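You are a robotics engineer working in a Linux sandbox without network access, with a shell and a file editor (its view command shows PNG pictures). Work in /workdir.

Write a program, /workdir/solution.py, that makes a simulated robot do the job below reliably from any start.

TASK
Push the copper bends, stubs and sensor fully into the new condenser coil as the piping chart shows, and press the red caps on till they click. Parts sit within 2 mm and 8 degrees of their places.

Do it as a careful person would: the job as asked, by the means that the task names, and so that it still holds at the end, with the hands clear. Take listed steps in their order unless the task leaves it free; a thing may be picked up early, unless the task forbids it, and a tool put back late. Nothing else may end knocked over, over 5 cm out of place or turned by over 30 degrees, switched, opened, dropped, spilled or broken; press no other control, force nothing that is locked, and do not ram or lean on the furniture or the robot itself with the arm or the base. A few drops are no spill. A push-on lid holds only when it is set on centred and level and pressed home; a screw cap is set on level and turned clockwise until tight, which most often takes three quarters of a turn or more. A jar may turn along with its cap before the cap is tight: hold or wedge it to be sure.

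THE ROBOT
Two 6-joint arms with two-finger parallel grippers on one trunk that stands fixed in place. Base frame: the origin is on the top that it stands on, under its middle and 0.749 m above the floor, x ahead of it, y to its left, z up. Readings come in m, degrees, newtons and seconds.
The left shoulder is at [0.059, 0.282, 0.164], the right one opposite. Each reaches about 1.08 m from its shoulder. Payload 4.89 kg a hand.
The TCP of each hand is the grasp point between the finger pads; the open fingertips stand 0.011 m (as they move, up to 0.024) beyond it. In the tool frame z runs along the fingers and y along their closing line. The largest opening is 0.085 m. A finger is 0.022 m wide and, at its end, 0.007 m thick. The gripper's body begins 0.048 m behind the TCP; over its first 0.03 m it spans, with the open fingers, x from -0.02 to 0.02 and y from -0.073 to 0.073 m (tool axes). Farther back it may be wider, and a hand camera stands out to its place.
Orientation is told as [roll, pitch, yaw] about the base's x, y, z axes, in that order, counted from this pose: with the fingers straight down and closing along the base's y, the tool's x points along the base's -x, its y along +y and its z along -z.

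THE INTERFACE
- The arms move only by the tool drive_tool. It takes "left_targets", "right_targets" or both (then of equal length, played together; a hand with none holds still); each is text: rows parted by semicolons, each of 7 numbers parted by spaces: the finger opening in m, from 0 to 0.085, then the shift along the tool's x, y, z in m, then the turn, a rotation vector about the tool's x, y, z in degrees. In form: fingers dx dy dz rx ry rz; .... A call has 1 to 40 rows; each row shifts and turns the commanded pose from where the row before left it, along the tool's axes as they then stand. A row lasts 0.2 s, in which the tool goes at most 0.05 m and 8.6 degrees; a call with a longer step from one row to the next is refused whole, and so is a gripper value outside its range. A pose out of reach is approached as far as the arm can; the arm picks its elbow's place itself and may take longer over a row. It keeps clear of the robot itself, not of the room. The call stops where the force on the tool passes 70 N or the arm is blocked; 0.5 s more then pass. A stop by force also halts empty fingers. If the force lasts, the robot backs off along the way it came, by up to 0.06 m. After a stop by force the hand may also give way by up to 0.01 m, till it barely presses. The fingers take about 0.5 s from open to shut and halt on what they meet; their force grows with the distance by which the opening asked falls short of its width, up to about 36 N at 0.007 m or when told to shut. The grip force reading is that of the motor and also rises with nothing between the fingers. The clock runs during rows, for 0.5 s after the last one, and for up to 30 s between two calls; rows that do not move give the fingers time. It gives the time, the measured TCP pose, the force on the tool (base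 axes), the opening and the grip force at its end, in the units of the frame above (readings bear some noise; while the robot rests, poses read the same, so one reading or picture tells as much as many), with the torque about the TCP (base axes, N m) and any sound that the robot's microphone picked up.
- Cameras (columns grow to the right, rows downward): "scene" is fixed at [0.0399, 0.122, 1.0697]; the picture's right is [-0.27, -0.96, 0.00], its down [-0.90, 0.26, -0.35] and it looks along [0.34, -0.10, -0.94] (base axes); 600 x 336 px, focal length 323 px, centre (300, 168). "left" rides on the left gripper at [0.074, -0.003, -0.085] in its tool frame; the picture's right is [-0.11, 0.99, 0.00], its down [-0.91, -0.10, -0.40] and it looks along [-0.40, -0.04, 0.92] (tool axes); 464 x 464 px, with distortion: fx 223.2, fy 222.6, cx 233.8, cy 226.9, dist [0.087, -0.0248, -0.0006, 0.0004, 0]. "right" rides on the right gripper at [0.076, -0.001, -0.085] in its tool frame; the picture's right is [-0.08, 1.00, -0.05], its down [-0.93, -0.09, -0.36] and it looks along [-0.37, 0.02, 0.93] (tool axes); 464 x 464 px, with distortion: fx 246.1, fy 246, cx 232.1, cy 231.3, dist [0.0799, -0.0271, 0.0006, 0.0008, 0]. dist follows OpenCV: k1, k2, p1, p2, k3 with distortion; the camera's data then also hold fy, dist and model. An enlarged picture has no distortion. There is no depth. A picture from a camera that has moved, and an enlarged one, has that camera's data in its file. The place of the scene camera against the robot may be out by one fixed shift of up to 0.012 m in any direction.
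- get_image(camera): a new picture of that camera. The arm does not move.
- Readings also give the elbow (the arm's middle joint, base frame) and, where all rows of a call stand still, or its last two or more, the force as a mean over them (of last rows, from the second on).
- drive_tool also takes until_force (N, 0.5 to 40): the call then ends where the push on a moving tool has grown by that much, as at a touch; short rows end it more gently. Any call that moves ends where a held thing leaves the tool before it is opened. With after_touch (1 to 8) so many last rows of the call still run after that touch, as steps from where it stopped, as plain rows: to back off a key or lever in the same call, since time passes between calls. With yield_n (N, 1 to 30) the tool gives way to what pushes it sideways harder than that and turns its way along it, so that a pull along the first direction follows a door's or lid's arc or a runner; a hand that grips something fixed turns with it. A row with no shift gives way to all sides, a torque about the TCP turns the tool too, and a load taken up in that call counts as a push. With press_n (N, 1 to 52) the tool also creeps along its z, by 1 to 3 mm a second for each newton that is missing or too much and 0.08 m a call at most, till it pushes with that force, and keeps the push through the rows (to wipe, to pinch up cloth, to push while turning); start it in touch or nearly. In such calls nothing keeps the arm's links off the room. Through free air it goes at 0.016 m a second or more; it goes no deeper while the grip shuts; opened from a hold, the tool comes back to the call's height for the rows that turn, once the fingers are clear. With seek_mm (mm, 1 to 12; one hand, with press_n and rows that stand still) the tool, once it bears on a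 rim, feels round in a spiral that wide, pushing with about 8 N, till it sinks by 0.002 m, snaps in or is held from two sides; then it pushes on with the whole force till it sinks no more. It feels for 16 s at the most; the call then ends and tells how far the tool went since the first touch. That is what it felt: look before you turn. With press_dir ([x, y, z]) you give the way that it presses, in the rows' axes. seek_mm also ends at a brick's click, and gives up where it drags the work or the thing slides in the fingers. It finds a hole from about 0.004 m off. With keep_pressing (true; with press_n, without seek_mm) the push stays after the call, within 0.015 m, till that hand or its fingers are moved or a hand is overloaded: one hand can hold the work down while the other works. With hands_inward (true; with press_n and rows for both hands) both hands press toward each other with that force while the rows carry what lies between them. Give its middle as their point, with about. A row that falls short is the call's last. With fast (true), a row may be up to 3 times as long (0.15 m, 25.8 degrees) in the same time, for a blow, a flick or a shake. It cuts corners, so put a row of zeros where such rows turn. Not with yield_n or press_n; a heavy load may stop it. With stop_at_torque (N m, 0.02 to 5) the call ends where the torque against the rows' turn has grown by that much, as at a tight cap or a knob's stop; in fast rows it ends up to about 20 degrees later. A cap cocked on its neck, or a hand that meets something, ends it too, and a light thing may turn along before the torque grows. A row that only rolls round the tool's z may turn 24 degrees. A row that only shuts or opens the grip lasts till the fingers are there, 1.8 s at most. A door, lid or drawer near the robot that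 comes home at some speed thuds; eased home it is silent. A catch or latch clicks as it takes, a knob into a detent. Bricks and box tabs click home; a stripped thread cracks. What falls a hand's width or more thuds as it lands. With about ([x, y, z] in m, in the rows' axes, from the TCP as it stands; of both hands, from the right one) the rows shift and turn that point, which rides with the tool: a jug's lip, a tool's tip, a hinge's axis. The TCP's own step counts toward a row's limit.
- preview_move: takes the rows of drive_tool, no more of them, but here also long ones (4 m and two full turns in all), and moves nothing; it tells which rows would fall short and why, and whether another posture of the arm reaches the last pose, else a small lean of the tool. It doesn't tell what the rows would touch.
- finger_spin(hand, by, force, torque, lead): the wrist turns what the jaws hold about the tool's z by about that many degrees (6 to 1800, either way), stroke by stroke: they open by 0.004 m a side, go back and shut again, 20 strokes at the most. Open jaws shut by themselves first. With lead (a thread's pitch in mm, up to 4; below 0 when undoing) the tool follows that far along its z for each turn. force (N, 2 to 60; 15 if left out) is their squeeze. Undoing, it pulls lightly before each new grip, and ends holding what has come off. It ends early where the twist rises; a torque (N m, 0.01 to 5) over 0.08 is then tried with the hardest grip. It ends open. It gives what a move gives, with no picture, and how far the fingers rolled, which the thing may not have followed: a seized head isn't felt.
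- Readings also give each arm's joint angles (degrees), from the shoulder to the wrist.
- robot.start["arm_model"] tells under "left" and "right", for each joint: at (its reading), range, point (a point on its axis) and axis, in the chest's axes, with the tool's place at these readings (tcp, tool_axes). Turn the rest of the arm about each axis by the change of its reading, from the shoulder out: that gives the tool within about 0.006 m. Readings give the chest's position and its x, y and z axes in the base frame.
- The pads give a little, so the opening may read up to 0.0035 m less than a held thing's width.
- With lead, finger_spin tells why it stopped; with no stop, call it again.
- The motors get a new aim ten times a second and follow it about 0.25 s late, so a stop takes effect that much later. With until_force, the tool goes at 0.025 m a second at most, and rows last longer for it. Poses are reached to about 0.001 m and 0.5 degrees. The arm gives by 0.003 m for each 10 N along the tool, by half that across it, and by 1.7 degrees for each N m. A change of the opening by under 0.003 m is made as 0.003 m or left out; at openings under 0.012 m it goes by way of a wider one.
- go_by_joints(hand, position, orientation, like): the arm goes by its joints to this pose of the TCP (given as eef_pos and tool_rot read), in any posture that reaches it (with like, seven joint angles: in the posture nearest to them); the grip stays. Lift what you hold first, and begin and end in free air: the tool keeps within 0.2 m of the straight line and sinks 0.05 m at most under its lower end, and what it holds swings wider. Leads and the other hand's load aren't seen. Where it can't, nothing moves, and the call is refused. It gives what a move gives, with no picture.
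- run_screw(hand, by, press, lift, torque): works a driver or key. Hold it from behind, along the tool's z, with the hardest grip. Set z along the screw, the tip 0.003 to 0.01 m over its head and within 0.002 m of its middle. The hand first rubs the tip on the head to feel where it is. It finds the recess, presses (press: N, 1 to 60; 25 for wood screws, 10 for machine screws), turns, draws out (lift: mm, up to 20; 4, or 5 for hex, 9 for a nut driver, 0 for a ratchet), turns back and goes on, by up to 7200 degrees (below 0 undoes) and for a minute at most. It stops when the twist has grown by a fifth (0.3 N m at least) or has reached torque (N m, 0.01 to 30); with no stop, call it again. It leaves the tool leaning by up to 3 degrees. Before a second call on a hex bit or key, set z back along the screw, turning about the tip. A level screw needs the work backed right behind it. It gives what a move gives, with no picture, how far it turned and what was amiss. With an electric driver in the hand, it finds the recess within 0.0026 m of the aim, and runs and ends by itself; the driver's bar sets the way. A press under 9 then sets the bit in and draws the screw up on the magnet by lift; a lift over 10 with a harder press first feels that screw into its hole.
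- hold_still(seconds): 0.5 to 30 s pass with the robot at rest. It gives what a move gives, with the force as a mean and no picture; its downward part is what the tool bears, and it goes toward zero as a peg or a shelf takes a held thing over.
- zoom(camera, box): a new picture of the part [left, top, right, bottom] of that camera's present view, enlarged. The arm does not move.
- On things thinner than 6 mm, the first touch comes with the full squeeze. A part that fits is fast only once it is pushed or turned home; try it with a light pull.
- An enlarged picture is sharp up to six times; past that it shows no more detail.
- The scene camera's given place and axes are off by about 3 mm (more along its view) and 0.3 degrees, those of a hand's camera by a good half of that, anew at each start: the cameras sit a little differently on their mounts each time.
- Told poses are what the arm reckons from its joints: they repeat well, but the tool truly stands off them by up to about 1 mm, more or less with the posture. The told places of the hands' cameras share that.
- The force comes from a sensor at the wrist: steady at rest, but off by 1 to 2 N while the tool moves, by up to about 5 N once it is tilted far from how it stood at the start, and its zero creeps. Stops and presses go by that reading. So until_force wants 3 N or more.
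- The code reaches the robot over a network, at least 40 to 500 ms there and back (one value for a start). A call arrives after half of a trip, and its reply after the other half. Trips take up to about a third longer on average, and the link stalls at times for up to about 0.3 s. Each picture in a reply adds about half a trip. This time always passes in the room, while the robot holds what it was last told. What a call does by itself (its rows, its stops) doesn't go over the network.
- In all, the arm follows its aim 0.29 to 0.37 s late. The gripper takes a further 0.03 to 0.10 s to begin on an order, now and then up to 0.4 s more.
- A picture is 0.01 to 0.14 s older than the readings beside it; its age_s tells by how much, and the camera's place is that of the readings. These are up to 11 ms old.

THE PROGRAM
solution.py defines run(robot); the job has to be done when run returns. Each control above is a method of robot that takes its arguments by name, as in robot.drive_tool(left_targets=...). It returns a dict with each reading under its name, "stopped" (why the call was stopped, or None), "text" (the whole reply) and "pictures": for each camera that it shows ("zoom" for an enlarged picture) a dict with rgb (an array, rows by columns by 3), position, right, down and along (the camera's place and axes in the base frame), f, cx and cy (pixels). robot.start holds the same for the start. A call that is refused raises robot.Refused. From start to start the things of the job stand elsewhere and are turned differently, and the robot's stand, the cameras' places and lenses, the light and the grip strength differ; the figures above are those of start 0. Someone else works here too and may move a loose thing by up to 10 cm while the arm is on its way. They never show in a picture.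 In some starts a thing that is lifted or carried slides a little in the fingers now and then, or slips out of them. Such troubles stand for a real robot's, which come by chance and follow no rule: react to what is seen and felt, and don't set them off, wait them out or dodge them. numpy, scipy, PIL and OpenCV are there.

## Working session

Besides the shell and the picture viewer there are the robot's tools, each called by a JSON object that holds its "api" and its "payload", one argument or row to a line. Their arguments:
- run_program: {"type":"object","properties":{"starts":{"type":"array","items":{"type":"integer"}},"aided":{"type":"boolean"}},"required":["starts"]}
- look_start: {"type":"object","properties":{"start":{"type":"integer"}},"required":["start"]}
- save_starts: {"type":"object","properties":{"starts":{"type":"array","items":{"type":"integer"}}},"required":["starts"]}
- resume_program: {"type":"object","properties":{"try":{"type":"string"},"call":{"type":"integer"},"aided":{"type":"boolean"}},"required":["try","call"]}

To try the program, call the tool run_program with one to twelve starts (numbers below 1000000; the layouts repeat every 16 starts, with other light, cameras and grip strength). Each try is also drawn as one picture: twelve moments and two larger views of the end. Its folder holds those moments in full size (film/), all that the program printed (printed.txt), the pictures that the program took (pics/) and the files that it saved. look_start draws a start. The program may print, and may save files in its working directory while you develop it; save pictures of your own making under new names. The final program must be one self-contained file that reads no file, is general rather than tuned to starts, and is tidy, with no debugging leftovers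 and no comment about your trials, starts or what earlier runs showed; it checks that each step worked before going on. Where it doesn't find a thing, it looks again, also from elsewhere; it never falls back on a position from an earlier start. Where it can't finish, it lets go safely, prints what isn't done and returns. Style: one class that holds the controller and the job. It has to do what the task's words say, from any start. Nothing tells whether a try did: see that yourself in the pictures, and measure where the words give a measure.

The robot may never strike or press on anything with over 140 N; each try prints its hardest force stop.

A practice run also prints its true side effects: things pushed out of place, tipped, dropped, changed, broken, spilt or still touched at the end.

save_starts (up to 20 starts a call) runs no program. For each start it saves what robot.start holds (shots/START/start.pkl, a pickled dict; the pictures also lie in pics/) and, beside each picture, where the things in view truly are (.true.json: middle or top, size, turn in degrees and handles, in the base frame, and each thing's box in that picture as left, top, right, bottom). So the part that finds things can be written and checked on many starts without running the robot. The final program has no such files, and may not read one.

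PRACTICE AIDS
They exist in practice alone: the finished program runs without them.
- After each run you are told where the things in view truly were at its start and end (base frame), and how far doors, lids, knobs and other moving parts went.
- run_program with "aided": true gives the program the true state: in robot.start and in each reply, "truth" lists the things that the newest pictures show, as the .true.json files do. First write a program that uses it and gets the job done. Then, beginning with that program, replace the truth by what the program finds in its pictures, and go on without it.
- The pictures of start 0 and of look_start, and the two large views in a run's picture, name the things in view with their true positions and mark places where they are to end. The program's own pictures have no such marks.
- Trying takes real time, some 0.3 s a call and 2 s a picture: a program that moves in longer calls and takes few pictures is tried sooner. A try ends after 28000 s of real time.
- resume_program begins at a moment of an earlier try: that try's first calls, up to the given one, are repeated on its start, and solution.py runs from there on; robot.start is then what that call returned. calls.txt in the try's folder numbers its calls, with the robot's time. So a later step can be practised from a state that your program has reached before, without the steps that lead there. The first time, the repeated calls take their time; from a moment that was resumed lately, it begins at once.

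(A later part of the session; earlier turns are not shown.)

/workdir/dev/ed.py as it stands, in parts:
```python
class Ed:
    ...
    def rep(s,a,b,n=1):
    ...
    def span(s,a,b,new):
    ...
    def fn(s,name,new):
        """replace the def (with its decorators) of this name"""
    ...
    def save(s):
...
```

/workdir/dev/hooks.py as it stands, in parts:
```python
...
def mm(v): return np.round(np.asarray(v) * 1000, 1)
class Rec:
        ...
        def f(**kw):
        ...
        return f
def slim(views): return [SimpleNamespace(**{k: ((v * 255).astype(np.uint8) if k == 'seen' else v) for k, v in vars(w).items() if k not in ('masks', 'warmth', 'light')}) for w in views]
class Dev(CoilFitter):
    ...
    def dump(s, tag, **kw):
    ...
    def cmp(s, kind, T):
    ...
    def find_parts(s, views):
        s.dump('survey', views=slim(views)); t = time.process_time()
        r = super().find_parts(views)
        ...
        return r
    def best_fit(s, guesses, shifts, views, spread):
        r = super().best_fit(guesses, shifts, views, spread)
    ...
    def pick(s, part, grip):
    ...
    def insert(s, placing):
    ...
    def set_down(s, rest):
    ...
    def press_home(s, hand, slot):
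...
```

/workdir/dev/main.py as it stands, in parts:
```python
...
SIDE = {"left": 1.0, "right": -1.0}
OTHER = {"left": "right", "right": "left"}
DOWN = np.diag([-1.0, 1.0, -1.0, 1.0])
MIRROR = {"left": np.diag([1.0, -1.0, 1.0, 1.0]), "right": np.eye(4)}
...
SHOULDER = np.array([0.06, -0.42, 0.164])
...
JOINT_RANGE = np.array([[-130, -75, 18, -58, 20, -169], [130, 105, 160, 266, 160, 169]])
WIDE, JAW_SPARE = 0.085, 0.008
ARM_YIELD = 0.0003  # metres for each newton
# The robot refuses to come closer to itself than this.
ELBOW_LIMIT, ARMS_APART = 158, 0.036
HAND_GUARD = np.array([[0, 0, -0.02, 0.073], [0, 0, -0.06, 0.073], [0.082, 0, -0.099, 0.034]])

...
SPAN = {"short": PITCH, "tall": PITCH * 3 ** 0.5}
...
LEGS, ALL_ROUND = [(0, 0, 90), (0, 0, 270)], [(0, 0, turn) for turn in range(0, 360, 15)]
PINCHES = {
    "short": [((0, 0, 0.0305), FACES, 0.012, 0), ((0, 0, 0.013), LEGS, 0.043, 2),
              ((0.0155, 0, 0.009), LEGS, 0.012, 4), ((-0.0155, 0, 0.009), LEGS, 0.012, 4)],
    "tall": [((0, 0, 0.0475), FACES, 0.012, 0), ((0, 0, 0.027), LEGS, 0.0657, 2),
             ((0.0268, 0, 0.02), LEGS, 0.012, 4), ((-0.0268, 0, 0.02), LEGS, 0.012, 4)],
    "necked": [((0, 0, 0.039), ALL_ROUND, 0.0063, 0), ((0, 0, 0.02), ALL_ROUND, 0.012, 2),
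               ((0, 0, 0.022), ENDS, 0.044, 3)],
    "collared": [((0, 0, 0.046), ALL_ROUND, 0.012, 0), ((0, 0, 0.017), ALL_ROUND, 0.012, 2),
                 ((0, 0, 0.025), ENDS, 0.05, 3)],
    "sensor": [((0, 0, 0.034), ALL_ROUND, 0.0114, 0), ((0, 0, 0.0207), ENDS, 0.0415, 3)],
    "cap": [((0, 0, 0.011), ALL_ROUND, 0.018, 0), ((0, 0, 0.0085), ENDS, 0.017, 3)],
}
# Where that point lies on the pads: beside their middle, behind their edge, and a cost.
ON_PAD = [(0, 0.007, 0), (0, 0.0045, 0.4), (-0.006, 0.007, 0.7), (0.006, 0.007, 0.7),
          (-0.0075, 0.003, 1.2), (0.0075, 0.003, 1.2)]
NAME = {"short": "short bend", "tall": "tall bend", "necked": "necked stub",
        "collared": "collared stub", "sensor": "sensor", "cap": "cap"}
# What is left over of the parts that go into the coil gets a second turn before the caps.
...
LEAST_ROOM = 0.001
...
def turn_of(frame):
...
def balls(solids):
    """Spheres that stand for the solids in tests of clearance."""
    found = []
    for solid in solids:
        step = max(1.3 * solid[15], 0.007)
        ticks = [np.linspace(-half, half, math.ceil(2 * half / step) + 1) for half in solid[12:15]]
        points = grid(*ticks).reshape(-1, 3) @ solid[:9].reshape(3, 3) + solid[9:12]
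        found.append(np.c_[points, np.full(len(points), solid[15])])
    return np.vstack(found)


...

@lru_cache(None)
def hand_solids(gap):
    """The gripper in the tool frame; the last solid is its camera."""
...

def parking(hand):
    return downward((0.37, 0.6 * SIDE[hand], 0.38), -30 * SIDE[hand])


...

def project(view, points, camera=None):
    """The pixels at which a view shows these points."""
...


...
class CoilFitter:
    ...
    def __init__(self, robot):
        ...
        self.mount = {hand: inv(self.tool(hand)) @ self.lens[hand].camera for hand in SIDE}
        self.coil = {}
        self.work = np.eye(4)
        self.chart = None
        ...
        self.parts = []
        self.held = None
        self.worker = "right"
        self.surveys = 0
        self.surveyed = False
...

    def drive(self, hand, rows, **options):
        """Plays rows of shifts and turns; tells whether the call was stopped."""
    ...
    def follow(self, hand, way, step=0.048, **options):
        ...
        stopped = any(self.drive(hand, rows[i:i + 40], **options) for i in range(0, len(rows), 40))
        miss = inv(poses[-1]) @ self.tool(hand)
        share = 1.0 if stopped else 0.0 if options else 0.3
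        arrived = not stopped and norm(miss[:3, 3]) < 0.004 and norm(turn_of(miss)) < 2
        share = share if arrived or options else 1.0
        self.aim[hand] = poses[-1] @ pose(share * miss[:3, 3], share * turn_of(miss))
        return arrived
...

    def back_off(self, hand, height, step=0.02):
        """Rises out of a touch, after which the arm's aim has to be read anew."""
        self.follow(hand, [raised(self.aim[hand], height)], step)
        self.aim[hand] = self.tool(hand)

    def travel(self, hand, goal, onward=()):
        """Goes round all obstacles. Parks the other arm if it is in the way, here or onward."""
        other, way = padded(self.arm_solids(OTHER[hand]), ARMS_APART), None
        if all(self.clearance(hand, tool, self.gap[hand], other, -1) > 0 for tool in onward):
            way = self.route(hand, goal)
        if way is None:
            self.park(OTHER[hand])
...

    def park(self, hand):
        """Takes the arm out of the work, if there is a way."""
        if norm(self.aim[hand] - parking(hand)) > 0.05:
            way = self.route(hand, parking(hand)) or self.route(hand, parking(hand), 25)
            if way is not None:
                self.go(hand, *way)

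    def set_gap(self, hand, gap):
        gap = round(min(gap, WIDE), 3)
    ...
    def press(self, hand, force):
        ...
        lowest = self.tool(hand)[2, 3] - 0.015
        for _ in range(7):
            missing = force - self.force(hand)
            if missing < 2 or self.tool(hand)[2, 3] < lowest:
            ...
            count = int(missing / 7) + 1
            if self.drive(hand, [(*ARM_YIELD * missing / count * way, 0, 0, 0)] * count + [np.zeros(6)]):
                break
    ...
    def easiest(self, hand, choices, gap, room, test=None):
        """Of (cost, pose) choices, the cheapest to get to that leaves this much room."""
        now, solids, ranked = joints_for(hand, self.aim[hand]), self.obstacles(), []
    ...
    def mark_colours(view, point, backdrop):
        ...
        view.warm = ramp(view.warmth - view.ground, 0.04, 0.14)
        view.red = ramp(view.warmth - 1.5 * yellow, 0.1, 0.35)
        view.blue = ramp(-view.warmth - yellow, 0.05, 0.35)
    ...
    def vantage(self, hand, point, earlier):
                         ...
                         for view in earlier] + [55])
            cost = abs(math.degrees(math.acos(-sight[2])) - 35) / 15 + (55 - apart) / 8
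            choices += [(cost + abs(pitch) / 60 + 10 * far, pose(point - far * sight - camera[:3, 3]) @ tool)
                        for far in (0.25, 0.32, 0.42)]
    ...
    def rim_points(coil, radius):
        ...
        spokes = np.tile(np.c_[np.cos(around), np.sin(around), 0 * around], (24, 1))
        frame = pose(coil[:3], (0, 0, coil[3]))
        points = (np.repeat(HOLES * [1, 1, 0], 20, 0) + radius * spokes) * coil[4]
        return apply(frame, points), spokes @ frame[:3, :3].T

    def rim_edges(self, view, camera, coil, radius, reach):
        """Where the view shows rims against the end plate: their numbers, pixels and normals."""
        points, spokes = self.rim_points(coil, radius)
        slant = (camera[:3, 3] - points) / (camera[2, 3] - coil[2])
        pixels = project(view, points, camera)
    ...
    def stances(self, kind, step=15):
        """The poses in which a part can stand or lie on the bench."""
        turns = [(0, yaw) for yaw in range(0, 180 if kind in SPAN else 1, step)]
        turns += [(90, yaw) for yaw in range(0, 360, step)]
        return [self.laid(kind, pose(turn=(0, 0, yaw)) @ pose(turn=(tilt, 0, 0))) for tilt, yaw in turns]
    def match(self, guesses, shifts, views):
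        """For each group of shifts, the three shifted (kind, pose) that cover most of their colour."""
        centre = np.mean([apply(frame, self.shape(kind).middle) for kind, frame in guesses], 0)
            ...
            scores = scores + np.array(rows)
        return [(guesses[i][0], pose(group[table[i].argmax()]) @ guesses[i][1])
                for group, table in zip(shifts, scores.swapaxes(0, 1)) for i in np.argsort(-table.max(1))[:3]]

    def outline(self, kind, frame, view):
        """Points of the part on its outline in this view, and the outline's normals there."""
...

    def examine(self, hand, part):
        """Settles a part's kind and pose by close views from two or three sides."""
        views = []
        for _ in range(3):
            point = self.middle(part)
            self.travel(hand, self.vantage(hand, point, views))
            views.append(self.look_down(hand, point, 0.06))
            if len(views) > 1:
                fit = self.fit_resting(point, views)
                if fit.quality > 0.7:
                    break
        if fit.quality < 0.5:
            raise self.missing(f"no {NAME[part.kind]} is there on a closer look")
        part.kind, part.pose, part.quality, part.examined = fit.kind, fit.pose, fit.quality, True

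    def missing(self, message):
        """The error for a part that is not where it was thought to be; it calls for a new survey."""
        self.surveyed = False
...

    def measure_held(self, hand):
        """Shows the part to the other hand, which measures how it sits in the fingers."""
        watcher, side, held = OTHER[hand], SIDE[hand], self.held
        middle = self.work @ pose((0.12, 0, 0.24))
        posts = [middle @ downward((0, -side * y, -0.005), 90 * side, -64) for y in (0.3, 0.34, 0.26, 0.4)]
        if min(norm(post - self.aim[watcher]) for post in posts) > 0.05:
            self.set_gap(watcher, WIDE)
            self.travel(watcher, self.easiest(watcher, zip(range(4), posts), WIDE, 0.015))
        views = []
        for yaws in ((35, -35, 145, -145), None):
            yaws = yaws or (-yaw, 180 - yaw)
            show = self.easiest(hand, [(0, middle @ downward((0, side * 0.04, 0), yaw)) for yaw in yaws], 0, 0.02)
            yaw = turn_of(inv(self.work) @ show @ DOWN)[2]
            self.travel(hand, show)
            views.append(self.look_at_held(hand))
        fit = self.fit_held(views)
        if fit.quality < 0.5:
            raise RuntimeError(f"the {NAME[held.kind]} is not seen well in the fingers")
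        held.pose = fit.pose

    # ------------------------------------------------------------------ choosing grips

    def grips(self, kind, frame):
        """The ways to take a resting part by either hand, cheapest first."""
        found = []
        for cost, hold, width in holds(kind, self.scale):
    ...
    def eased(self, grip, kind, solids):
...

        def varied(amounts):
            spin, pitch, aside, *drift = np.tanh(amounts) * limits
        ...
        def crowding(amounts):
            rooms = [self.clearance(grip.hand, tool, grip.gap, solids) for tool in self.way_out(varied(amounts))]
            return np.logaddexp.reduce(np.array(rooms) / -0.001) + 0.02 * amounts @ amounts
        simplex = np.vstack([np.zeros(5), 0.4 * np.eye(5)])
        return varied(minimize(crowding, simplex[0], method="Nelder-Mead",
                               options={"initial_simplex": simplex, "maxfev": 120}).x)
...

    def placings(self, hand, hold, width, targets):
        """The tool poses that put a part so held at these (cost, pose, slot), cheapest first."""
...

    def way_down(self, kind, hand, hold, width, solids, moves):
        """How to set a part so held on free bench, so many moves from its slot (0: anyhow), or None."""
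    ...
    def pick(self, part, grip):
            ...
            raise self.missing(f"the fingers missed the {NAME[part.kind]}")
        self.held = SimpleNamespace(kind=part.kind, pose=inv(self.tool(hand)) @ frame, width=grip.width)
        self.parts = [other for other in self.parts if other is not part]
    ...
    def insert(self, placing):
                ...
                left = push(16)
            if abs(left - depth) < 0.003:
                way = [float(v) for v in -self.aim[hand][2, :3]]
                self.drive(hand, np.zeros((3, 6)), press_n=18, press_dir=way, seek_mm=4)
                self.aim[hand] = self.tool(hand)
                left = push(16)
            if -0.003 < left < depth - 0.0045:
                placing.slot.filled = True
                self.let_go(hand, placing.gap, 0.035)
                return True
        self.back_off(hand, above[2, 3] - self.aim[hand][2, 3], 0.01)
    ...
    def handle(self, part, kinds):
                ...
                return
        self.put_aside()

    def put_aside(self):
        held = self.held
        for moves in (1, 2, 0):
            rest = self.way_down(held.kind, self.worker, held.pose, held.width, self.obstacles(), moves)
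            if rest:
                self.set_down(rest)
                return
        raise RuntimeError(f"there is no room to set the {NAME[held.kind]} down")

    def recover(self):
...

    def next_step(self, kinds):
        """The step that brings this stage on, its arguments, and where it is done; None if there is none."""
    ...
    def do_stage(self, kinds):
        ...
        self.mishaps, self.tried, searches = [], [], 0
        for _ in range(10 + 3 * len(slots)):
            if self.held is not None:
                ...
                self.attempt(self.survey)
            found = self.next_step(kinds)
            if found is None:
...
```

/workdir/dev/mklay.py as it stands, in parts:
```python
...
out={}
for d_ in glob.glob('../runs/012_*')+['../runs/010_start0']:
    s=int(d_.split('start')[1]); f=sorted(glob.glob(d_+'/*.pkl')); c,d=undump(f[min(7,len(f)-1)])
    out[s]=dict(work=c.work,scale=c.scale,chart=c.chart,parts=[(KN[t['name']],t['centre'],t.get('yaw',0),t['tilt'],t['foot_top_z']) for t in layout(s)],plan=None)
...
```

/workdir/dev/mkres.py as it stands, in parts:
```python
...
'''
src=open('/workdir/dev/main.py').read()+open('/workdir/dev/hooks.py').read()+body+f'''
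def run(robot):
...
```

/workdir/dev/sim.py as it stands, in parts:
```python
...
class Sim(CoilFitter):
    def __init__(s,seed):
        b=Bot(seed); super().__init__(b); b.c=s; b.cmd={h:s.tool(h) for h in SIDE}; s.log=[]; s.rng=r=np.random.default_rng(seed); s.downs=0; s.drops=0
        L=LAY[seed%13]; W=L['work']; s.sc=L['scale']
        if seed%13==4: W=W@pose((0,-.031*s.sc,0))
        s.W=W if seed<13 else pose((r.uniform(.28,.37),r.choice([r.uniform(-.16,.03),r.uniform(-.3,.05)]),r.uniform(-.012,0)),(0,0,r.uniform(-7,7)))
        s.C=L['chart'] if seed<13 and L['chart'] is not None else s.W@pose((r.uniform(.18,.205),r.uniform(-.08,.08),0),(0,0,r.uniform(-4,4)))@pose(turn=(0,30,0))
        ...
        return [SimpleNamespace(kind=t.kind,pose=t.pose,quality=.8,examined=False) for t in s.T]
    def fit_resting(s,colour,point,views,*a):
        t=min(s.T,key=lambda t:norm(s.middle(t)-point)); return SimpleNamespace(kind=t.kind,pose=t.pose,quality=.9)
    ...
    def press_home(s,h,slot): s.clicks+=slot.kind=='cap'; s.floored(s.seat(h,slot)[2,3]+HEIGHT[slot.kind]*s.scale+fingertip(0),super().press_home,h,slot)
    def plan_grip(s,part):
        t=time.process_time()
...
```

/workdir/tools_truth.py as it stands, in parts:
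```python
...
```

View /workdir/pics/a.png

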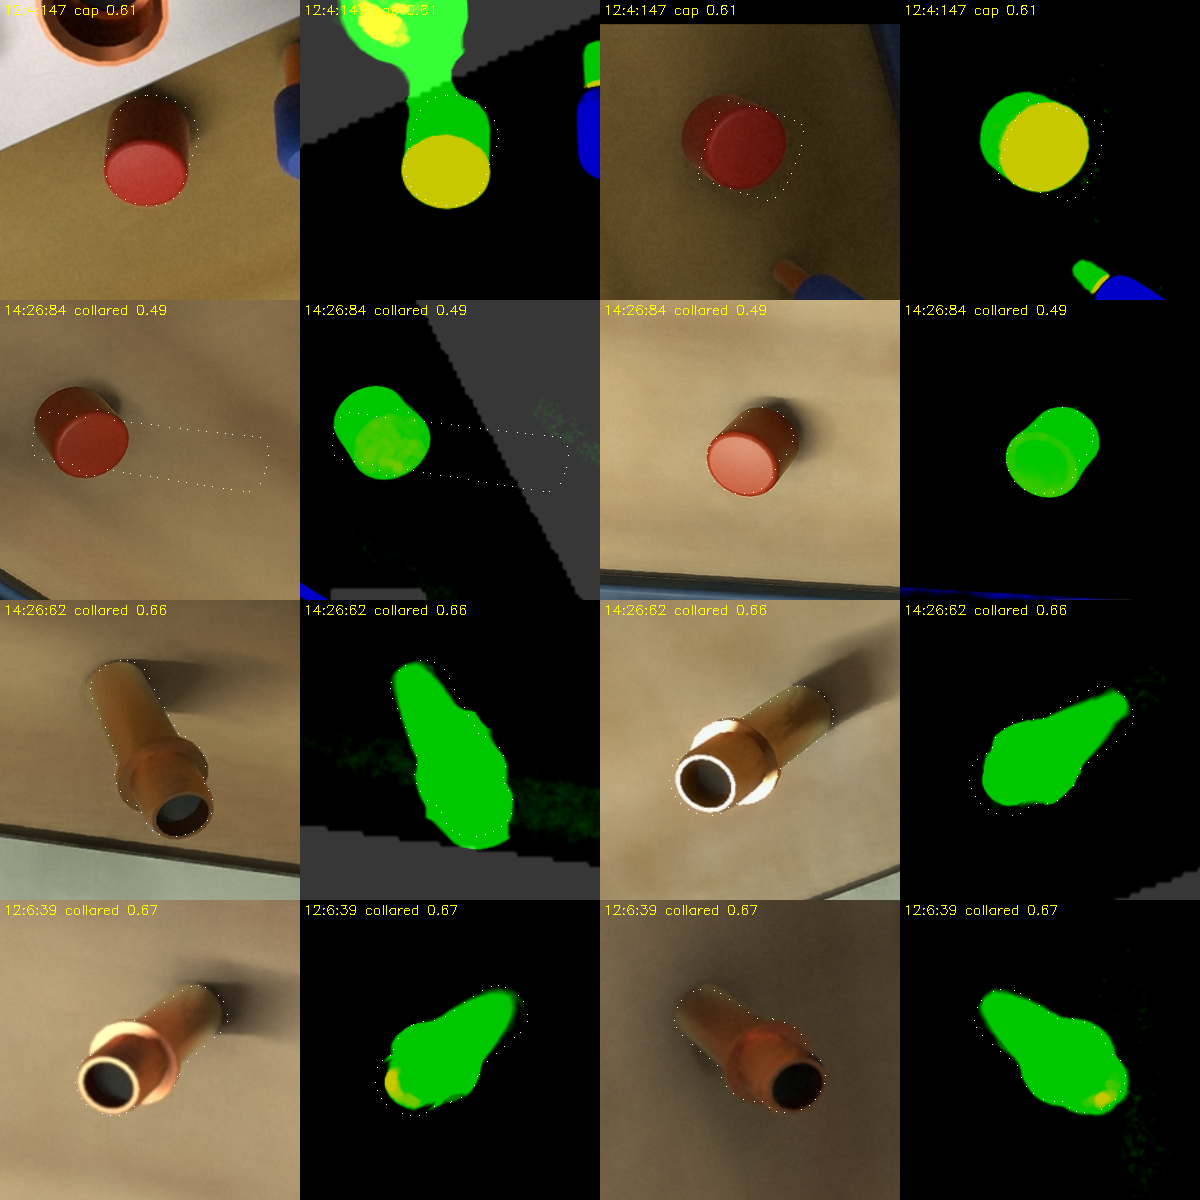

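```bash
cd /workdir/dev && cat > w1.py <<'EOF'
from off import *
from multiprocessing import Pool
def one(f):
    c,d=undump(f); r=d['result']; p=c.middle(r)
    L=[t for t in d['truth'] if t['name'] in KN and norm(t['centre']-p)<.02]
    k=KN[L[0]['name']] if L else ('cap' if r.kind=='cap' and r.quality>.7 else None)
    if k not in ('cap','collared','necked'): return []
    c,d=load(f); o=[]
    for v in d['views']:
        m,cn=silhouette(project(v,apply(r.pose,c.shape(r.kind).rings)),2); px=np.argwhere(m)[:,::-1]+cn; px=px[::5]
        log=np.log(sample(blurred(v.rgb,1.2),px)+8); ok=sample(v.warm*v.seen,px)>.7
        if ok.sum()>20: o.append(np.c_[log[ok,0]-log[ok,1],log[ok,1]-log[ok,2]][::max(1,ok.sum()//200)])
    return [(f[8:-8],k,np.vstack(o))] if o else []
if __name__=='__main__':
    R=sum(Pool(2).map(one,sorted(glob.glob('../runs/01[24]_*/*_fit.pkl'))),[]); pickle.dump(R,open('/tmp/col.pkl','wb'))
    for a,lo,hi in ((1.5,.1,.35),(1.5,-.15,.15),(1,.05,.3),(1,.15,.35),(.7,.25,.45),(.5,.35,.55),(.5,.3,.45)):
        v={k:sorted((round(float(ramp(x[:,0]-a*x[:,1],lo,hi).mean()),2),f) for f,kk,x in R if (kk=='cap')==k) for k in (0,1)}
        print(a,lo,hi,'copper',v[0][-3:],v[0][len(v[0])//2][0],'cap',v[1][:3],v[1][len(v[1])//2][0])
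EOF
time python3 w1.py
```

```text
1.5 0.1 0.35 copper [(0.08, '014_start14/052'), (0.12, '012_start2/099'), (0.12, '012_start2/101')] 0.0 cap [(0.06, '014_start26/084'), (0.45, '014_start23/068'), (0.47, '014_start23/070')] 0.75
1.5 -0.15 0.15 copper [(0.44, '012_start2/097'), (0.52, '012_start2/101'), (0.58, '012_start2/099')] 0.03 cap [(0.5, '014_start26/084'), (0.6, '014_start23/068'), (0.62, '014_start13/043')] 0.85
1 0.05 0.3 copper [(0.51, '012_start2/097'), (0.59, '012_start2/101'), (0.6, '012_start2/099')] 0.03 cap [(0.54, '014_start26/084'), (0.7, '014_start13/043'), (0.71, '014_start23/068')] 0.89
1 0.15 0.35 copper [(0.23, '012_start2/097'), (0.35, '012_start2/101'), (0.37, '012_start2/099')] 0.01 cap [(0.44, '014_start26/084'), (0.61, '014_start23/068'), (0.63, '014_start13/043')] 0.86
0.7 0.25 0.45 copper [(0.3, '012_start2/097'), (0.42, '012_start2/099'), (0.44, '012_start2/101')] 0.01 cap [(0.46, '014_start26/084'), (0.66, '014_start23/070'), (0.67, '014_start13/043')] 0.88
0.5 0.35 0.55 copper [(0.29, '012_start4/138'), (0.35, '012_start2/099'), (0.39, '012_start2/101')] 0.01 cap [(0.45, '014_start26/084'), (0.61, '014_start23/070'), (0.63, '014_start13/043')] 0.87
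0.5 0.3 0.45 copper [(0.54, '012_start2/097'), (0.61, '012_start2/099'), (0.64, '012_start2/101')] 0.02 cap [(0.59, '014_start26/084'), (0.76, '014_start31/044'), (0.78, '014_start23/070')] 0.91
real	0m15.159s
user	0m25.822s
sys	0m2.095s
```

```bash
cd /workdir/dev && grep -h "^  insert" ../runs/01[24]*/log.txt | sed 's/.*room \([-0-9.]*\).*/\1/' | sort -n | awk '{a[NR]=$1} END{print a[1],a[3],a[6],a[10],a[20],a[int(NR/2)],NR}'; cat > /tmp/e.py <<'EOF'
import sys; sys.path.insert(0,'/workdir/dev')
from ed import Ed
e=Ed()
e.rep("view.red = ramp(view.warmth - 1.5 * yellow, 0.1, 0.35)","view.red = ramp(view.warmth - yellow, 0.15, 0.35)")
e.rep('''"""For each group of shifts, the three shifted (kind, pose) that cover most of their colour."""''','''"""For each group of shifts, a few shifted (kind, pose) that cover most of their colour."""''')
e.span('''        return [(guesses[i][0], pose(group[table[i].argmax()])''','''    def outline(''','''        found = []
        for group, table in zip(shifts, scores.swapaxes(0, 1)):
            found += varied((guesses[i][0], pose(group[table[i].argmax()]) @ guesses[i][1])
                            for i in np.argsort(-table.max(1)))
        return found

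''')
e.rep('''def project(view, points, camera=None):''','''def varied(guesses):
    """The first five (kind, pose) that differ, with two at most of one kind and lean."""
    chosen = []
    for kind, frame in guesses:
        rivals = [other[:3, 2] for its_kind, other in chosen
                  if its_kind == kind and abs(other[2, 2] - frame[2, 2]) < 0.4]
        if len(chosen) < 5 and len(rivals) < 2 and all(axis @ frame[:3, 2] < 0.95 for axis in rivals):
            chosen.append((kind, frame))
    return chosen


def project(view, points, camera=None):''')
e.s=e.s.replace('def varied(amounts)','def altered(amounts)').replace('way_out(varied(amounts))','way_out(altered(amounts))').replace('return varied(minimize','return altered(minimize')
e.rep('''        turns = [(0, yaw) for yaw in range(0, 180 if kind in SPAN else 1, step)]
''','''        turns = [(0, yaw) for yaw in range(0, 180, step)] if kind in SPAN else [(0, 0), (180, 0)]
''')
# pinches
e.span('PINCHES = {','# Where that point lies','''PINCHES = {
    "short": [((0, 0, 0.0305), FACES, 0.012, 0), ((0, 0, 0.0155), LEGS, 0.043, 2),
              ((0, 0, 0.006), LEGS, 0.043, 3),
              *(((x, 0, z), LEGS, 0.012, 4) for x in (-0.0155, 0.0155) for z in (0.005, 0.012))],
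    "tall": [((0, 0, 0.0475), FACES, 0.012, 0), ((0, 0, 0.029), LEGS, 0.0657, 2),
             ((0, 0, 0.0465), ENDS, 0.012, 4),
             *(((x, 0, z), LEGS, 0.012, 4) for x in (-0.0268, 0.0268) for z in (0.007, 0.019, 0.031))],
    "necked": [((0, 0, 0.039), ALL_ROUND, 0.0063, 0), ((0, 0, 0.021), ALL_ROUND, 0.012, 2),
               ((0, 0, 0.007), ALL_ROUND, 0.012, 3), ((0, 0, 0.022), ENDS, 0.044, 3)],
    "collared": [((0, 0, 0.046), ALL_ROUND, 0.012, 0), ((0, 0, 0.021), ALL_ROUND, 0.012, 2),
                 ((0, 0, 0.007), ALL_ROUND, 0.012, 3), ((0, 0, 0.025), ENDS, 0.05, 3)],
    "sensor": [((0, 0, 0.034), ALL_ROUND, 0.0114, 0), ((0, 0, 0.027), ALL_ROUND, 0.0114, 2),
               ((0, 0, 0.006), ALL_ROUND, 0.0057, 3), ((0, 0, 0.0207), ENDS, 0.0415, 4)],
    "cap": [((0, 0, 0.0115), ALL_ROUND, 0.018, 0), ((0, 0, 0.005), ALL_ROUND, 0.018, 2),
            ((0, 0, 0.0085), ENDS, 0.017, 3)],
}
''')
# shoulder housing and parking
e.rep('''HAND_GUARD = np.array(''','''SHOULDER_RIM = np.array([[0.058 * math.cos(turn), y, 0.058 * math.sin(turn), 0.012]
                         for y in (0.17, 0.195) for turn in np.radians(range(0, 360, 15))])
HAND_GUARD = np.array(''')
e.s=e.s.replace('''# The robot refuses to come closer to itself than this.
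ELBOW_LIMIT, ARMS_APART = 158, 0.036
''','').replace('HAND_GUARD = np.array(','''# The robot refuses to come closer to itself than this.
ELBOW_LIMIT, ARMS_APART = 158, 0.036
HAND_GUARD = np.array(''')
e.span('def parking(hand):','@lru_cache(None)\ndef arm_base','''def parking(hand, swing=0):
    """The resting place of an arm, swung inwards so far, and the room that its upper arm takes there."""
    tool = pose(SHOULDER, (0, 0, swing)) @ pose(-SHOULDER) @ downward((0.37, -0.6, 0.38), 30)
    tool = MIRROR[hand] @ tool @ MIRROR[hand]
    shoulder = arm_frames(hand, joints_for(hand, tool))[0]
    return SimpleNamespace(tool=tool, shoulder=shoulder,
                           solids=padded(moved(shoulder, link_solids()[0]), ARMS_APART))


''')
e.rep('''        self.coil = {}
''','''        self.parking = {hand: parking(hand) for hand in SIDE}
        self.coil = {}
''')
e.fn('clearance','''    def clearance(self, hand, tool, gap, solids, floor=-0.001, load=None):
        """The arm's room among the solids, weighted by how much each part of it needs; -1 out of reach."""
        spheres = hand_balls(gap) if load is None else np.vstack([hand_balls(gap), load])
        lowest = (apply(tool, spheres[:, :3])[:, 2] - spheres[:, 3]).min() - self.work[2, 3]
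        joints = joints_for(hand, tool) if lowest > floor else None
        if joints is None:
            return -1.0
        shoulder, elbow, wrist, _ = arm_frames(hand, joints)
        upper_arm = np.vstack([arm_base(hand), moved(shoulder, link_solids()[0])])
        forearm = padded(moved(elbow, link_solids()[1]), 0.007)
        solids = np.vstack([solids, self.parking[OTHER[hand]].solids])
        return min(spacing(tool, spheres, np.vstack([solids, forearm])),
                   spacing(elbow, link_balls()[1], solids),
                   spacing(wrist, link_balls()[2], np.vstack([solids, upper_arm, self.bench()])),
                   3 * spacing(shoulder, SHOULDER_RIM, solids), 3 * spacing(tool, HAND_GUARD, upper_arm),
                   4 * lowest, 0.015 * (ELBOW_LIMIT - joints[2]))
''')
e.fn('park','''    def park(self, hand):
        """Takes the arm out of the work, if there is a way."""
        goal = self.parking[hand].tool
        if not self.stands_at(hand, goal):
            way = self.route(hand, goal) or self.route(hand, goal, 25)
            if way is not None:
                self.go(hand, *way)
''')
e.rep('''(0, 0, coil[3]))

    def find_coil''','''(0, 0, coil[3]))
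        finished = moved(self.work, boxes(np.array([((-0.023, -0.188, 0), (0.023, 0.188, 0.142))]) * self.scale))
        for either, swing in itertools.product(SIDE, (40, 30, 20, 10, 0)):
            place = parking(either, swing)
            if spacing(place.shoulder, SHOULDER_RIM, finished) > 0.008:
                self.parking[either] = place

    def find_coil''')
# moving
e.rep('''    def drive(self, hand, rows, **options):''','''    def stands_at(self, hand, goal):
        miss = inv(goal) @ self.tool(hand)
        return norm(miss[:3, 3]) < 0.004 and norm(turn_of(miss)) < 2

    def drive(self, hand, rows, **options):''')
e.span('''        miss = inv(poses[-1]) @ self.tool(hand)
        share = 1.0 if stopped''','''        self.aim[hand] = poses[-1] @ pose(share''','''        if not (stopped or options or self.stands_at(hand, poses[-1])):
            stopped = self.drive(hand, np.zeros((1, 6)))
        arrived = not stopped and self.stands_at(hand, poses[-1])
        miss = inv(poses[-1]) @ self.tool(hand)
        share = 0.0 if options and not stopped else 0.3 if arrived else 1.0
''')
e.fn('back_off','''    def back_off(self, hand, height, step=0.02):
        """Rises out of a touch, after which the arm's aim has to be read anew."""
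        goal = raised(self.aim[hand], height)
        self.follow(hand, [goal], step)
        if self.state["stopped"]:
            self.follow(hand, [goal], step, until_force=20)
        self.aim[hand] = self.tool(hand)
''')
e.rep('''for tool in onward):
            way = self.route(hand, goal)
''','''for tool in onward):
            way = self.route(hand, goal) or self.route(hand, goal, 8)
''')
e.rep('''        for _ in range(7):
            missing = force - self.force(hand)''','''        for gain in (0.75, 1, 1, 1, 1, 1, 1, 1):
            missing = force - self.force(hand)''')
e.rep("[(*ARM_YIELD * missing / count * way, 0, 0, 0)]","[(*gain * ARM_YIELD * missing / count * way, 0, 0, 0)]")
e.rep('''            cost = abs(math.degrees(math.acos(-sight[2])) - 35) / 15 + (55 - apart) / 8
            choices += [(cost + abs(pitch) / 60 + 10 * far,''','''            cost = abs(math.degrees(math.acos(-sight[2])) - 35) / 15 + (55 - apart) / 8 + abs(pitch) / 60
            cost += self.random.uniform(0, 2 * self.failures(point))
            choices += [(cost + 10 * far,''')
e.fn('examine','''    def examine(self, hand, part):
        """Settles a part's kind and pose by close views from two or three sides."""
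        views, point = [], self.middle(part)
        for _ in range(3):
            self.travel(hand, self.vantage(hand, point, views))
            views.append(self.look_down(hand, point, 0.06))
            if len(views) > 1:
                fit = self.fit_resting(point, views)
                if fit.quality > 0.7 and abs(fit.pose[2, 2]) > 0.95:
                    break
        if fit.quality < 0.3 and part.quality > 0.45:
            raise self.missing(f"the {NAME[part.kind]} is gone on a closer look")
        if fit.quality < 0.5:
            part.quality = 0
            raise RuntimeError(f"what looked like a {NAME[part.kind]} is none on a closer look")
        part.kind, part.pose, part.quality, part.examined = fit.kind, fit.pose, fit.quality, True
''')
e.fn('measure_held','''    def measure_held(self, hand):
        """Shows the part to the other hand, which measures how it sits in the fingers."""
        watcher, side, held = OTHER[hand], SIDE[hand], self.held
        beside = downward((0, -side * 0.34, -0.005), 90 * side, -64)
        offsets = grid((0, -0.04, 0.04), side * np.arange(-0.08, 0.25, 0.04), (0, 0.04)).reshape(-1, 3)
        posts = [(25 * abs(offset).sum(), self.work @ pose(offset + [0.12, side * 0.04, 0.24]) @ beside)
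                 for offset in offsets]
        self.set_gap(watcher, WIDE)
        post, views, yaws = self.easiest(watcher, posts, WIDE, 0.015), [], (35, -35, 145, -145)
        for _ in range(2):
            show = self.easiest(hand, [(0, post @ inv(beside) @ downward((0, 0, 0), yaw)) for yaw in yaws], 0, 0.02)
            for either, goal in ((watcher, post), (hand, show)) * 2:
                if not self.stands_at(either, goal):
                    self.travel(either, goal)
            views.append(self.look_at_held(hand))
            yaw = turn_of(inv(self.work) @ show @ DOWN)[2]
            yaws = (-yaw, 180 - yaw)
        fit = self.fit_held(views)
        if fit.quality < 0.5:
            raise RuntimeError(f"the {NAME[held.kind]} is not seen well in the fingers")
        # A slide along the fingers that shows at every pick is really a difference between the arms.
        if not held.measured:
            self.slides[hand].append((self.middle(fit) - self.middle(held))[2])
        held.pose, held.measured = raised(fit.pose, -np.median(self.slides[hand])), True
''')
e.rep('''        self.held = None
        self.worker = "right"''','''        self.held = None
        self.slides = {hand: [0.0] for hand in SIDE}
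        self.worker = "right"''')
e.rep("pose=inv(self.tool(hand)) @ frame, width=grip.width)","pose=inv(self.tool(hand)) @ frame, width=grip.width,\n                                    measured=False)")
# planner
e.fn('room','''    def room(self, choice, solids, need=LEAST_ROOM):
        """The least clearance on the way to and from a grip, or one that is less than needed."""
        joints = joints_for(choice.hand, choice.tool)
        least = -1.0 if joints is None else 0.002 * abs(joints - JOINT_RANGE).min()
        for tool in self.way_out(choice):
            if least >= need:
                least = min(least, self.clearance(choice.hand, tool, choice.gap, solids))
        return least
''')
e.fn('cheapest','''    def cheapest(self, choices, solids, need=LEAST_ROOM, usable=None):
        """Of choices sorted by cost, the best once lack of room is counted in; None if none fits."""
        best, least = None, np.inf
        for choice in choices:
            if choice.cost >= least:
                break
            room = self.room(choice, solids, need)
            cost = choice.cost + 3 * max(1 - room / 0.008, 0) ** 2
            if room >= need and cost < least and (usable is None or usable(choice)):
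                best, least = choice, cost
        return best
''')
e.fn('placings','''    def placings(self, grip, targets, lean):
        """The tool poses that put a gripped part at these (cost, pose, slot), cheapest first."""
        found, offset = [], inv(grip.hold)
        for cost, frame, slot in targets:
            tool = frame @ offset
            steep = -tool[2, 2] > math.cos(math.radians(lean)) and abs(tool[2, 1]) < 0.2
            joints = joints_for(grip.hand, tool) if steep else None
            if joints is not None:
                price = cost + abs(joints[5] - joints[0]) / 200 + abs(joints[4] - 90) / 60
                found.append(SimpleNamespace(hand=grip.hand, tool=tool, pose=frame, slot=slot, cost=price,
                                             drift=(0, 0), gap=round(grip.width + 0.007, 3)))
        return sorted(found, key=lambda placing: placing.cost)
''')
e.fn('way_in','''    def way_in(self, search, grip, need=LEAST_ROOM):
        """How a part so gripped goes into an open slot, or None."""
        targets = [(-6 * SIDE[grip.hand] * slot.pose[1, 3], self.seat(grip.hand, slot) @ spin, slot)
                   for slot in self.open_slots(search.kind) for spin in self.shape(search.kind).spins]
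        return self.cheapest(self.placings(grip, targets, 56), search.solids, need)
''')
e.fn('way_down','''    def way_down(self, search, grip, moves, need=LEAST_ROOM):
        """How to set a gripped part on free bench, so many moves from its slot (0: anyhow), or None."""
        kind, body = search.kind, self.shape(search.kind)
        if moves == 0:
            height = max(apply(grip.hold, body.skin)[:, 2].max(), fingertip(0) + 0.002)
            stances = [pose((0, 0, height), turn) @ DOWN @ grip.hold for turn in ALL_ROUND[::2]]
        else:
            stances = [pose(turn=turn) for turn in ALL_ROUND[::2]]
            stances += [lying @ spin for lying in self.stances(kind, 45)[-8:] for spin in body.spins]
        targets = [(norm(spot - self.aim[grip.hand][:3, 3]) - 20 * room - 4 * stance[2, 2], pose(spot) @ stance, None)
                   for spot, room in search.spots for stance in stances]

        def leads_on(rest):
            return moves == 0 or self.way_up(search, self.grips(kind, rest.pose), moves, search.spare)

        return self.cheapest(self.placings(grip, targets, 68), search.solids, need, leads_on)
''')
e.fn('way_up','''    def way_up(self, search, grips, moves, need=LEAST_ROOM):
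        """The best of the grips from which a resting part gets into a slot in so many moves, or None."""
        def leads_on(grip):
            key = (grip.hand, moves, *grip.hold[:3, 2:].round(3).flat)
            if key not in search.known:
                search.known[key] = (self.way_in(search, grip, search.spare / 2) if moves == 1
                                     else self.way_down(search, grip, moves - 1, search.spare))
            return search.known[key]

        return self.cheapest(grips, search.solids, need, leads_on)
''')
e.fn('plan_grip','''    def searches(self, kind, solids):
        """Searches for a way into a slot, with their numbers of moves: first those with room to spare."""
        roomy, tight = (SimpleNamespace(kind=kind, solids=solids, spots=self.free_spots(solids),
                                        spare=spare, known={}) for spare in (0.006, 0.002))
        return (roomy, 1), (roomy, 2), (tight, 1), (roomy, 3), (tight, 2)

    def plan_grip(self, part):
        solids, grips = self.obstacles(but=part), self.grips(part.kind, part.pose)
        searches = self.searches(part.kind, solids)
        best = self.way_up(searches[0][0], grips, 1, 0.003)
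        if best is None:
            grips = sorted(grips + self.tight_grips(part.kind, grips, solids), key=lambda grip: grip.cost)
        for search, moves in searches:
            best = best or self.way_up(search, grips, moves)
        if best is None:
            raise RuntimeError(f"the {NAME[part.kind]} cannot be gripped where it is")
        return best
''')
e.span('''            if abs(left - depth) < 0.003:''','''                placing.slot.filled = True''','''            if abs(left - depth) < 0.003:
                way = [float(v) for v in -self.aim[hand][2, :3]]
                self.drive(hand, np.zeros((3, 6)), press_n=18, press_dir=way, seek_mm=4)
                self.aim[hand] = self.tool(hand)
                left = push(16)
            if depth - 0.0045 < left < depth - 0.0015:
                left = push(30)
            if -0.003 < left < depth - 0.003:
''')
e.fn('handle','''    def present_grip(self):
        return SimpleNamespace(hand=self.worker, hold=self.held.pose, width=self.held.width)

    def handle(self, part, kinds):
        """Brings a part into its slot, or to a free spot where it can be gripped better."""
        grip = self.cheapest(self.grips(part.kind, part.pose), self.obstacles(but=part))
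        hand = grip.hand if grip else "left" if part.pose[1, 3] > 0 else "right"
        self.examine(OTHER[hand] if self.failures(self.middle(part)) == 1 else hand, part)
        if part.kind not in kinds or not self.open_slots(part.kind):
            return
        self.pick(part, self.plan_grip(part))
        search, _ = self.searches(part.kind, self.obstacles())[0]
        for _ in range(3):
            self.measure_held(self.worker)
            placing = self.way_in(search, self.present_grip())
            if placing is None:
                break
            if self.insert(placing):
                self.press_home(self.worker, placing.slot)
                return
        self.put_aside()
''')
e.fn('put_aside','''    def put_aside(self):
        searches = self.searches(self.held.kind, self.obstacles())
        for search, moves in (*searches[:3], (searches[0][0], 0)):
            rest = self.way_down(search, self.present_grip(), moves)
            if rest:
                self.set_down(rest)
                return
        raise RuntimeError(f"there is no room to set the {NAME[self.held.kind]} down")
''')
e.fn('next_step','''    def next_step(self, kinds, thorough):
        """The step that brings this stage on, its arguments and its place; None if there is none.

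        A thorough search also takes a close look at what seemed to be parts of other kinds.
        """
        for slot in self.slots:
            place = (self.work @ slot.pose)[:3, 3]
            if slot.kind in kinds and slot.filled and not slot.home and self.failures(place) < 2:
                hands = sorted(SIDE, key=lambda hand: -SIDE[hand] * place[1])
                return self.press_home, (hands[self.failures(place)], slot), place
        wanted = [kind for kind in kinds if self.open_slots(kind)]
        choice = [part for part in self.parts if part.quality > 0 and self.failures(self.middle(part)) < 3
                  and part.kind in (wanted if part.examined else NAME if thorough else kinds)]
        if not wanted or not choice:
            return None
        part = min(choice, key=lambda part: 2 * self.failures(self.middle(part)) + (part.pose[2, 2] < 0.9)
                   + 5 * max(0.6 - part.quality, 0) + 2 * (abs(part.pose[1, 3] - self.work[1, 3]) > 0.42)
                   - SIDE[self.worker] * part.pose[1, 3])
        return self.handle, (part, kinds), self.middle(part)
''')
e.rep("for _ in range(10 + 3 * len(slots)):","for _ in range(45 + 4 * len(slots)):")
e.rep("found = self.next_step(kinds)","found = self.next_step(kinds, searches == 2)")
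e.save()

e=Ed('/workdir/dev/hooks.py')
e.rep("if k not in ('masks', 'warmth', 'light')","if k not in ('warm', 'red', 'blue', 'ground', 'warmth', 'light')")
e.fn('best_fit','''    def fit_held(s, views):
        r = super().fit_held(views); s.dump('held', views=slim(views), result=r); d = r.pose @ inv(s.held.pose)
        log('  held', s.k, 'q %.2f' % r.quality, 'foot moved', mm((r.pose - s.held.pose)[:3, 3]), np.round(turn_of(d), 1), s.cmp(r.kind, s.tool(s.worker) @ r.pose)); return r
    def fit_resting(s, point, views):
        r = super().fit_resting(point, views); s.dump('fit', views=slim(views), point=point, result=r)
        log('  fit', s.k, len(views), 'q %.2f' % r.quality, s.cmp(r.kind, r.pose)); return r
''')
e.rep("s.dump('survey', views=slim(views)); t","s.dump('survey', views=slim(views)); t")
e.save()

e=Ed('/workdir/dev/sim.py')
e.fn('fit_resting','''    def fit_resting(s,point,views):
        t=min(s.T,key=lambda t:norm(s.middle(t)-point)); return SimpleNamespace(kind=t.kind,pose=s.noisy(t.kind,t.pose,.0003,1),quality=.9)
    def noisy(s,k,F,a,b): m=s.shape(k).middle; return F@pose(m)@pose(s.rng.normal(0,a,3),s.rng.normal(0,b,3))@pose(-m)
    def bench_warmth(s,v): return .1
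''')
e.fn('best_fit','''    def fit_held(s,v): return SimpleNamespace(kind=s.held.kind,pose=s.noisy(s.held.kind,s.held.pose,.0004,1),quality=.9)
''')
e.rep("L=LAY[seed%13]","L=LAY[seed%16]"); e.rep("        if seed%13==4: W=W@pose((0,-.031*s.sc,0))\n",""); e.s=e.s.replace("seed<13","seed<16")
e.save()
e=Ed('/workdir/dev/mklay.py')
e.rep("glob.glob('../runs/012_*')+['../runs/010_start0']","glob.glob('../runs/012_*')+['../runs/010_start0']+glob.glob('../runs/014_*')"); e.rep("s=int(d_.split('start')[1]);","s=int(d_.split('start')[1])%16;"); e.save()
EOF
python3 /tmp/e.py && python3 mklay.py && time timeout 550 python3 sim.py 0 16
```

```text
1.1 2.9 3.3 3.5 3.8 11.2 515
{10: True, 6: True, 2: True, 7: True, 9: False, 4: True, 3: False, 11: True, 1: True, 12: True, 5: True, 8: True, 0: True, 14: True, 15: True, 13: True} 2
1: home 17 y -0.03 t 803 cpu 16 drops 0 downs 0
0: home 17 y -0.01 t 815 cpu 27 drops 0 downs 0
2: home 17 y -0.03 t 795 cpu 14 drops 0 downs 0
3: home 17 y -0.16 t 836 cpu 15 drops 0 downs 0
real	9m10.010s
user	0m0.300s
sys	0m0.056s
```

```bash
cd /workdir/dev && pkill -f sim.py; cat > w1.py <<'EOF'
import sys; seed=int(sys.argv[1]); T=int(sys.argv[2]); sys.argv=['',0,0]+sys.argv[3:]
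from sim import *
import signal
c=Sim(seed)
def h(sig,fr):
    while fr:
        L=fr.f_locals
        print(fr.f_code.co_name,{k:L[k] for k in ('moves','need','kind') if k in L},(len(L['search'].known),L['search'].spare) if 'search' in L else '', len(L['choices']) if 'choices' in L else ''); fr=fr.f_back
    print(c.log,c.downs); os._exit(0)
signal.signal(signal.SIGALRM,h); signal.alarm(T); c.run(); print(c.log,c.downs)
EOF
python3 -u w1.py 4 60
```

```text
__getitem__ {}  
way_out {}  
room {'need': 0.006}  
cheapest {'need': 0.006}  562
way_up {'moves': 1, 'need': 0.006} (154, 0.006) 
leads_on {'moves': 1, 'kind': 'short'} (154, 0.006) 
cheapest {'need': 0.006}  36
way_down {'moves': 1, 'need': 0.006, 'kind': 'short'} (154, 0.006) 
leads_on {'moves': 2} (154, 0.006) 
cheapest {'need': 0.001}  715
way_up {'moves': 2, 'need': 0.001} (154, 0.006) 
plan_grip {'moves': 2} (154, 0.006) 
plan_grip {}  
handle {}  
attempt {}  
do_stage {}  
run {}  
<module> {}  
[] 0
```

```bash
cd /workdir/dev && cat > /tmp/e.py <<'EOF'
import sys; sys.path.insert(0,'/workdir/dev')
from ed import Ed
e=Ed()
e.rep('''def varied(guesses):''','''def signature(kind, frame):
    """A pose in round numbers, without the turns that leave this kind of part as it is."""
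    across = np.outer(frame[:3, 0], frame[:3, 0]) * (kind in SPAN)
    return tuple(np.c_[frame[:3, 2:], across].round(3).flat)


def varied(guesses):''')
e.rep('''    def way_down(self, search''','''    def leading_on(self, search, choices, need, key, onward):
        """The cheapest choice from which there is a way onward; each key is looked into only once."""
        def usable(choice):
            if key(choice) not in search.known:
                search.known[key(choice)] = onward(choice)
            return search.known[key(choice)]

        hopeful = (choice for choice in choices if search.known.get(key(choice), True))
        return self.cheapest(hopeful, search.solids, need, usable)

    def way_down(self, search''')
e.span('''
        def leads_on(rest):''','''    def way_up(''','''        return self.leading_on(
            search, self.placings(grip, targets, 68), need, lambda rest: (moves, signature(kind, rest.pose)),
            lambda rest: moves == 0 or self.way_up(search, self.grips(kind, rest.pose), moves, search.spare))

''')
e.fn('way_up','''    def way_up(self, search, grips, moves, need=LEAST_ROOM):
        """The best of the grips from which a resting part gets into a slot in so many moves, or None."""
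        def onward(grip):
            if moves == 1:
                return self.way_in(search, grip, search.spare / 3)
            return self.way_down(search, grip, moves - 1, search.spare)

        return self.leading_on(search, grips, need,
                               lambda grip: (moves, signature(search.kind, grip.hold), grip.hand), onward)
''')
e.rep("for spare in (0.006, 0.002))","for spare in (0.0075, 0.003))")
e.save()
EOF
python3 /tmp/e.py && time timeout 550 python3 sim.py 4 16; pkill -f sim.py
```

```text
4: home 17 y -0.01 t 911 cpu 63 drops 0 downs 2
     slow short 22s
6: home 17 y -0.04 t 808 cpu 13 drops 0 downs 0
5: home 17 y -0.10 t 861 cpu 82 drops 0 downs 2
     slow short 28s
8: home 17 y -0.06 t 813 cpu 14 drops 0 downs 0
9: home 17 y -0.15 t 814 cpu 15 drops 0 downs 0
10: home 17 y -0.15 t 871 cpu 44 drops 0 downs 2
     slow short 15s
11: home 16 y -0.28 t 899 cpu 31 drops 0 downs 0
     the right hand has no clear way ['examine', 'travel', 'travel'] [-140. -296.    9.] z[0. 0. 1.] base[ 142. -564.]
     the left hand has no room there ['examine', 'vantage', 'easiest'] [-140. -296.    9.] z[0. 0. 1.] base[ 142. -564.]
     survey views 11
12: home 17 y -0.07 t 806 cpu 14 drops 0 downs 0
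7: home 16 y -0.09 t 1087 cpu 193 drops 0 downs 0
       grips 710 with room 34 best 9.6 near []
     the short bend cannot be gripped where it is ['plan_grip', 'plan_grip'] [ 75. -98.   5.] z[-0.7 -0.7  0. ] base[ 409. -196.]
       grips 710 with room 40 best 10.8 near []
     the short bend cannot be gripped where it is ['plan_grip', 'plan_grip'] [ 75. -98.   6.] z[-0.7 -0.7  0. ] base[ 409. -196.]
       grips 731 with room 34 best 5.2 near [('necked', [13.0, 66.0])]
13: home 17 y -0.06 t 936 cpu 78 drops 0 downs 2
       grips 807 with room 54 best 10.5 near [('necked', [-3.0, -63.0])]
     the short bend cannot be gripped where it is ['plan_grip', 'plan_grip'] [-69. 174.   6.] z[ 1. -0.  0.] base[247. 111.]
     slow short 21s
15: home 17 y 0.01 t 795 cpu 14 drops 0 downs 0
14: home 16 y -0.16 t 1000 cpu 48 drops 0 downs 0
     survey views 11
     the right hand has no clear way ['examine', 'travel', 'travel'] [  30. -425.   18.] z[0. 0. 1.] base[ 289. -584.]
     the left hand has no clear way ['examine', 'travel', 'travel'] [  30. -425.   18.] z[0. 0. 1.] base[ 289. -584.]
     survey views 11
     survey views 11
real	5m20.131s
user	9m11.197s
sys	0m59.209s
```

```bash
cd /workdir/dev && cat > w1.py <<'EOF'
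from off import *
for r in ('014_start14','014_start27','012_start11','014_start26'):
    f=sorted(glob.glob(f'../runs/{r}/*.pkl'))[-1]; c,d=undump(f)
    if not c.slots: continue
    so=np.vstack([moved(c.work@s.pose,c.shape(s.kind).solids) for s in c.slots]); bare=moved(c.work, boxes(np.array(COIL_TOP) * c.scale))
    for S in (so,bare): print(r,mm(c.work[:3,3]),[(p,round(1000*spacing(arm_frames('right',[p,0,0,0,0,0])[0],SHOULDER_RIM,S))) for p in range(-20,-121,-10)])
    print([l.split(' q ')[1][:6] for l in open(f'../runs/{r}/log.txt') if l.startswith('  pick right')])
EOF
python3 w1.py
```

```text
014_start14 [ 234.1 -161.9   -3.9] [(-20, 36), (-30, 10), (-40, -14), (-50, -8), (-60, -13), (-70, -13), (-80, -4), (-90, 21), (-100, 49), (-110, 77), (-120, 106)]
014_start14 [ 234.1 -161.9   -3.9] [(-20, 48), (-30, 28), (-40, 12), (-50, 4), (-60, 2), (-70, 2), (-80, 11), (-90, 29), (-100, 53), (-110, 77), (-120, 102)]
['[ 38. ', '[-64. ', '[ -39.', '[-21. ', '[  2. ', '[ 27. ', '[ 37. ', '[-45. ', '[-13. ', '[ 60. ', '[ 45. ', '[-35. ', '[ 49. ', '[ 18. ', '[ 42. ', '[-35. ']
014_start27 [ 309.4 -282.6   -7.4] [(-20, 84), (-30, 56), (-40, 40), (-50, 38), (-60, 21), (-70, 5), (-80, 5), (-90, 8), (-100, 3), (-110, 12), (-120, 30)]
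014_start27 [ 309.4 -282.6   -7.4] [(-20, 90), (-30, 66), (-40, 47), (-50, 40), (-60, 33), (-70, 23), (-80, 17), (-90, 14), (-100, 13), (-110, 17), (-120, 30)]
['[ 31. ', '[ -75.', '[-43. ', '[-18. ', '[ 41. ', '[  14.', '[ -58.', '[ 39. ', '[ 12. ', '[-47. ', '[-34. ', '[-48. ', '[-61. ', '[-95. ', '[-39. ', '[  6. ', '[ 25. ', '[-12. ', '[-16. ', '[ 32. ']
014_start26 [ 327.8 -145.5   -4.9] [(-20, 107), (-30, 79), (-40, 62), (-50, 54), (-60, 54), (-70, 54), (-80, 55), (-90, 65), (-100, 88), (-110, 116), (-120, 148)]
014_start26 [ 327.8 -145.5   -4.9] [(-20, 115), (-30, 90), (-40, 69), (-50, 53), (-60, 41), (-70, 37), (-80, 41), (-90, 55), (-100, 78), (-110, 106), (-120, 132)]
['[  32.', '[-80. ', '[-20. ', '[ 10. ', '[ 25. ', '[-20. ', '[ -2. ', '[-50. ', '[ -19.', '[ -3. ', '[-42. ', '[-34. ', '[ -34.', '[-19. ', '[-19. ', '[-23. ', '[-56. ', '[  0. ', '[-29. ', '[ 47. ', '[ 40. ']
```

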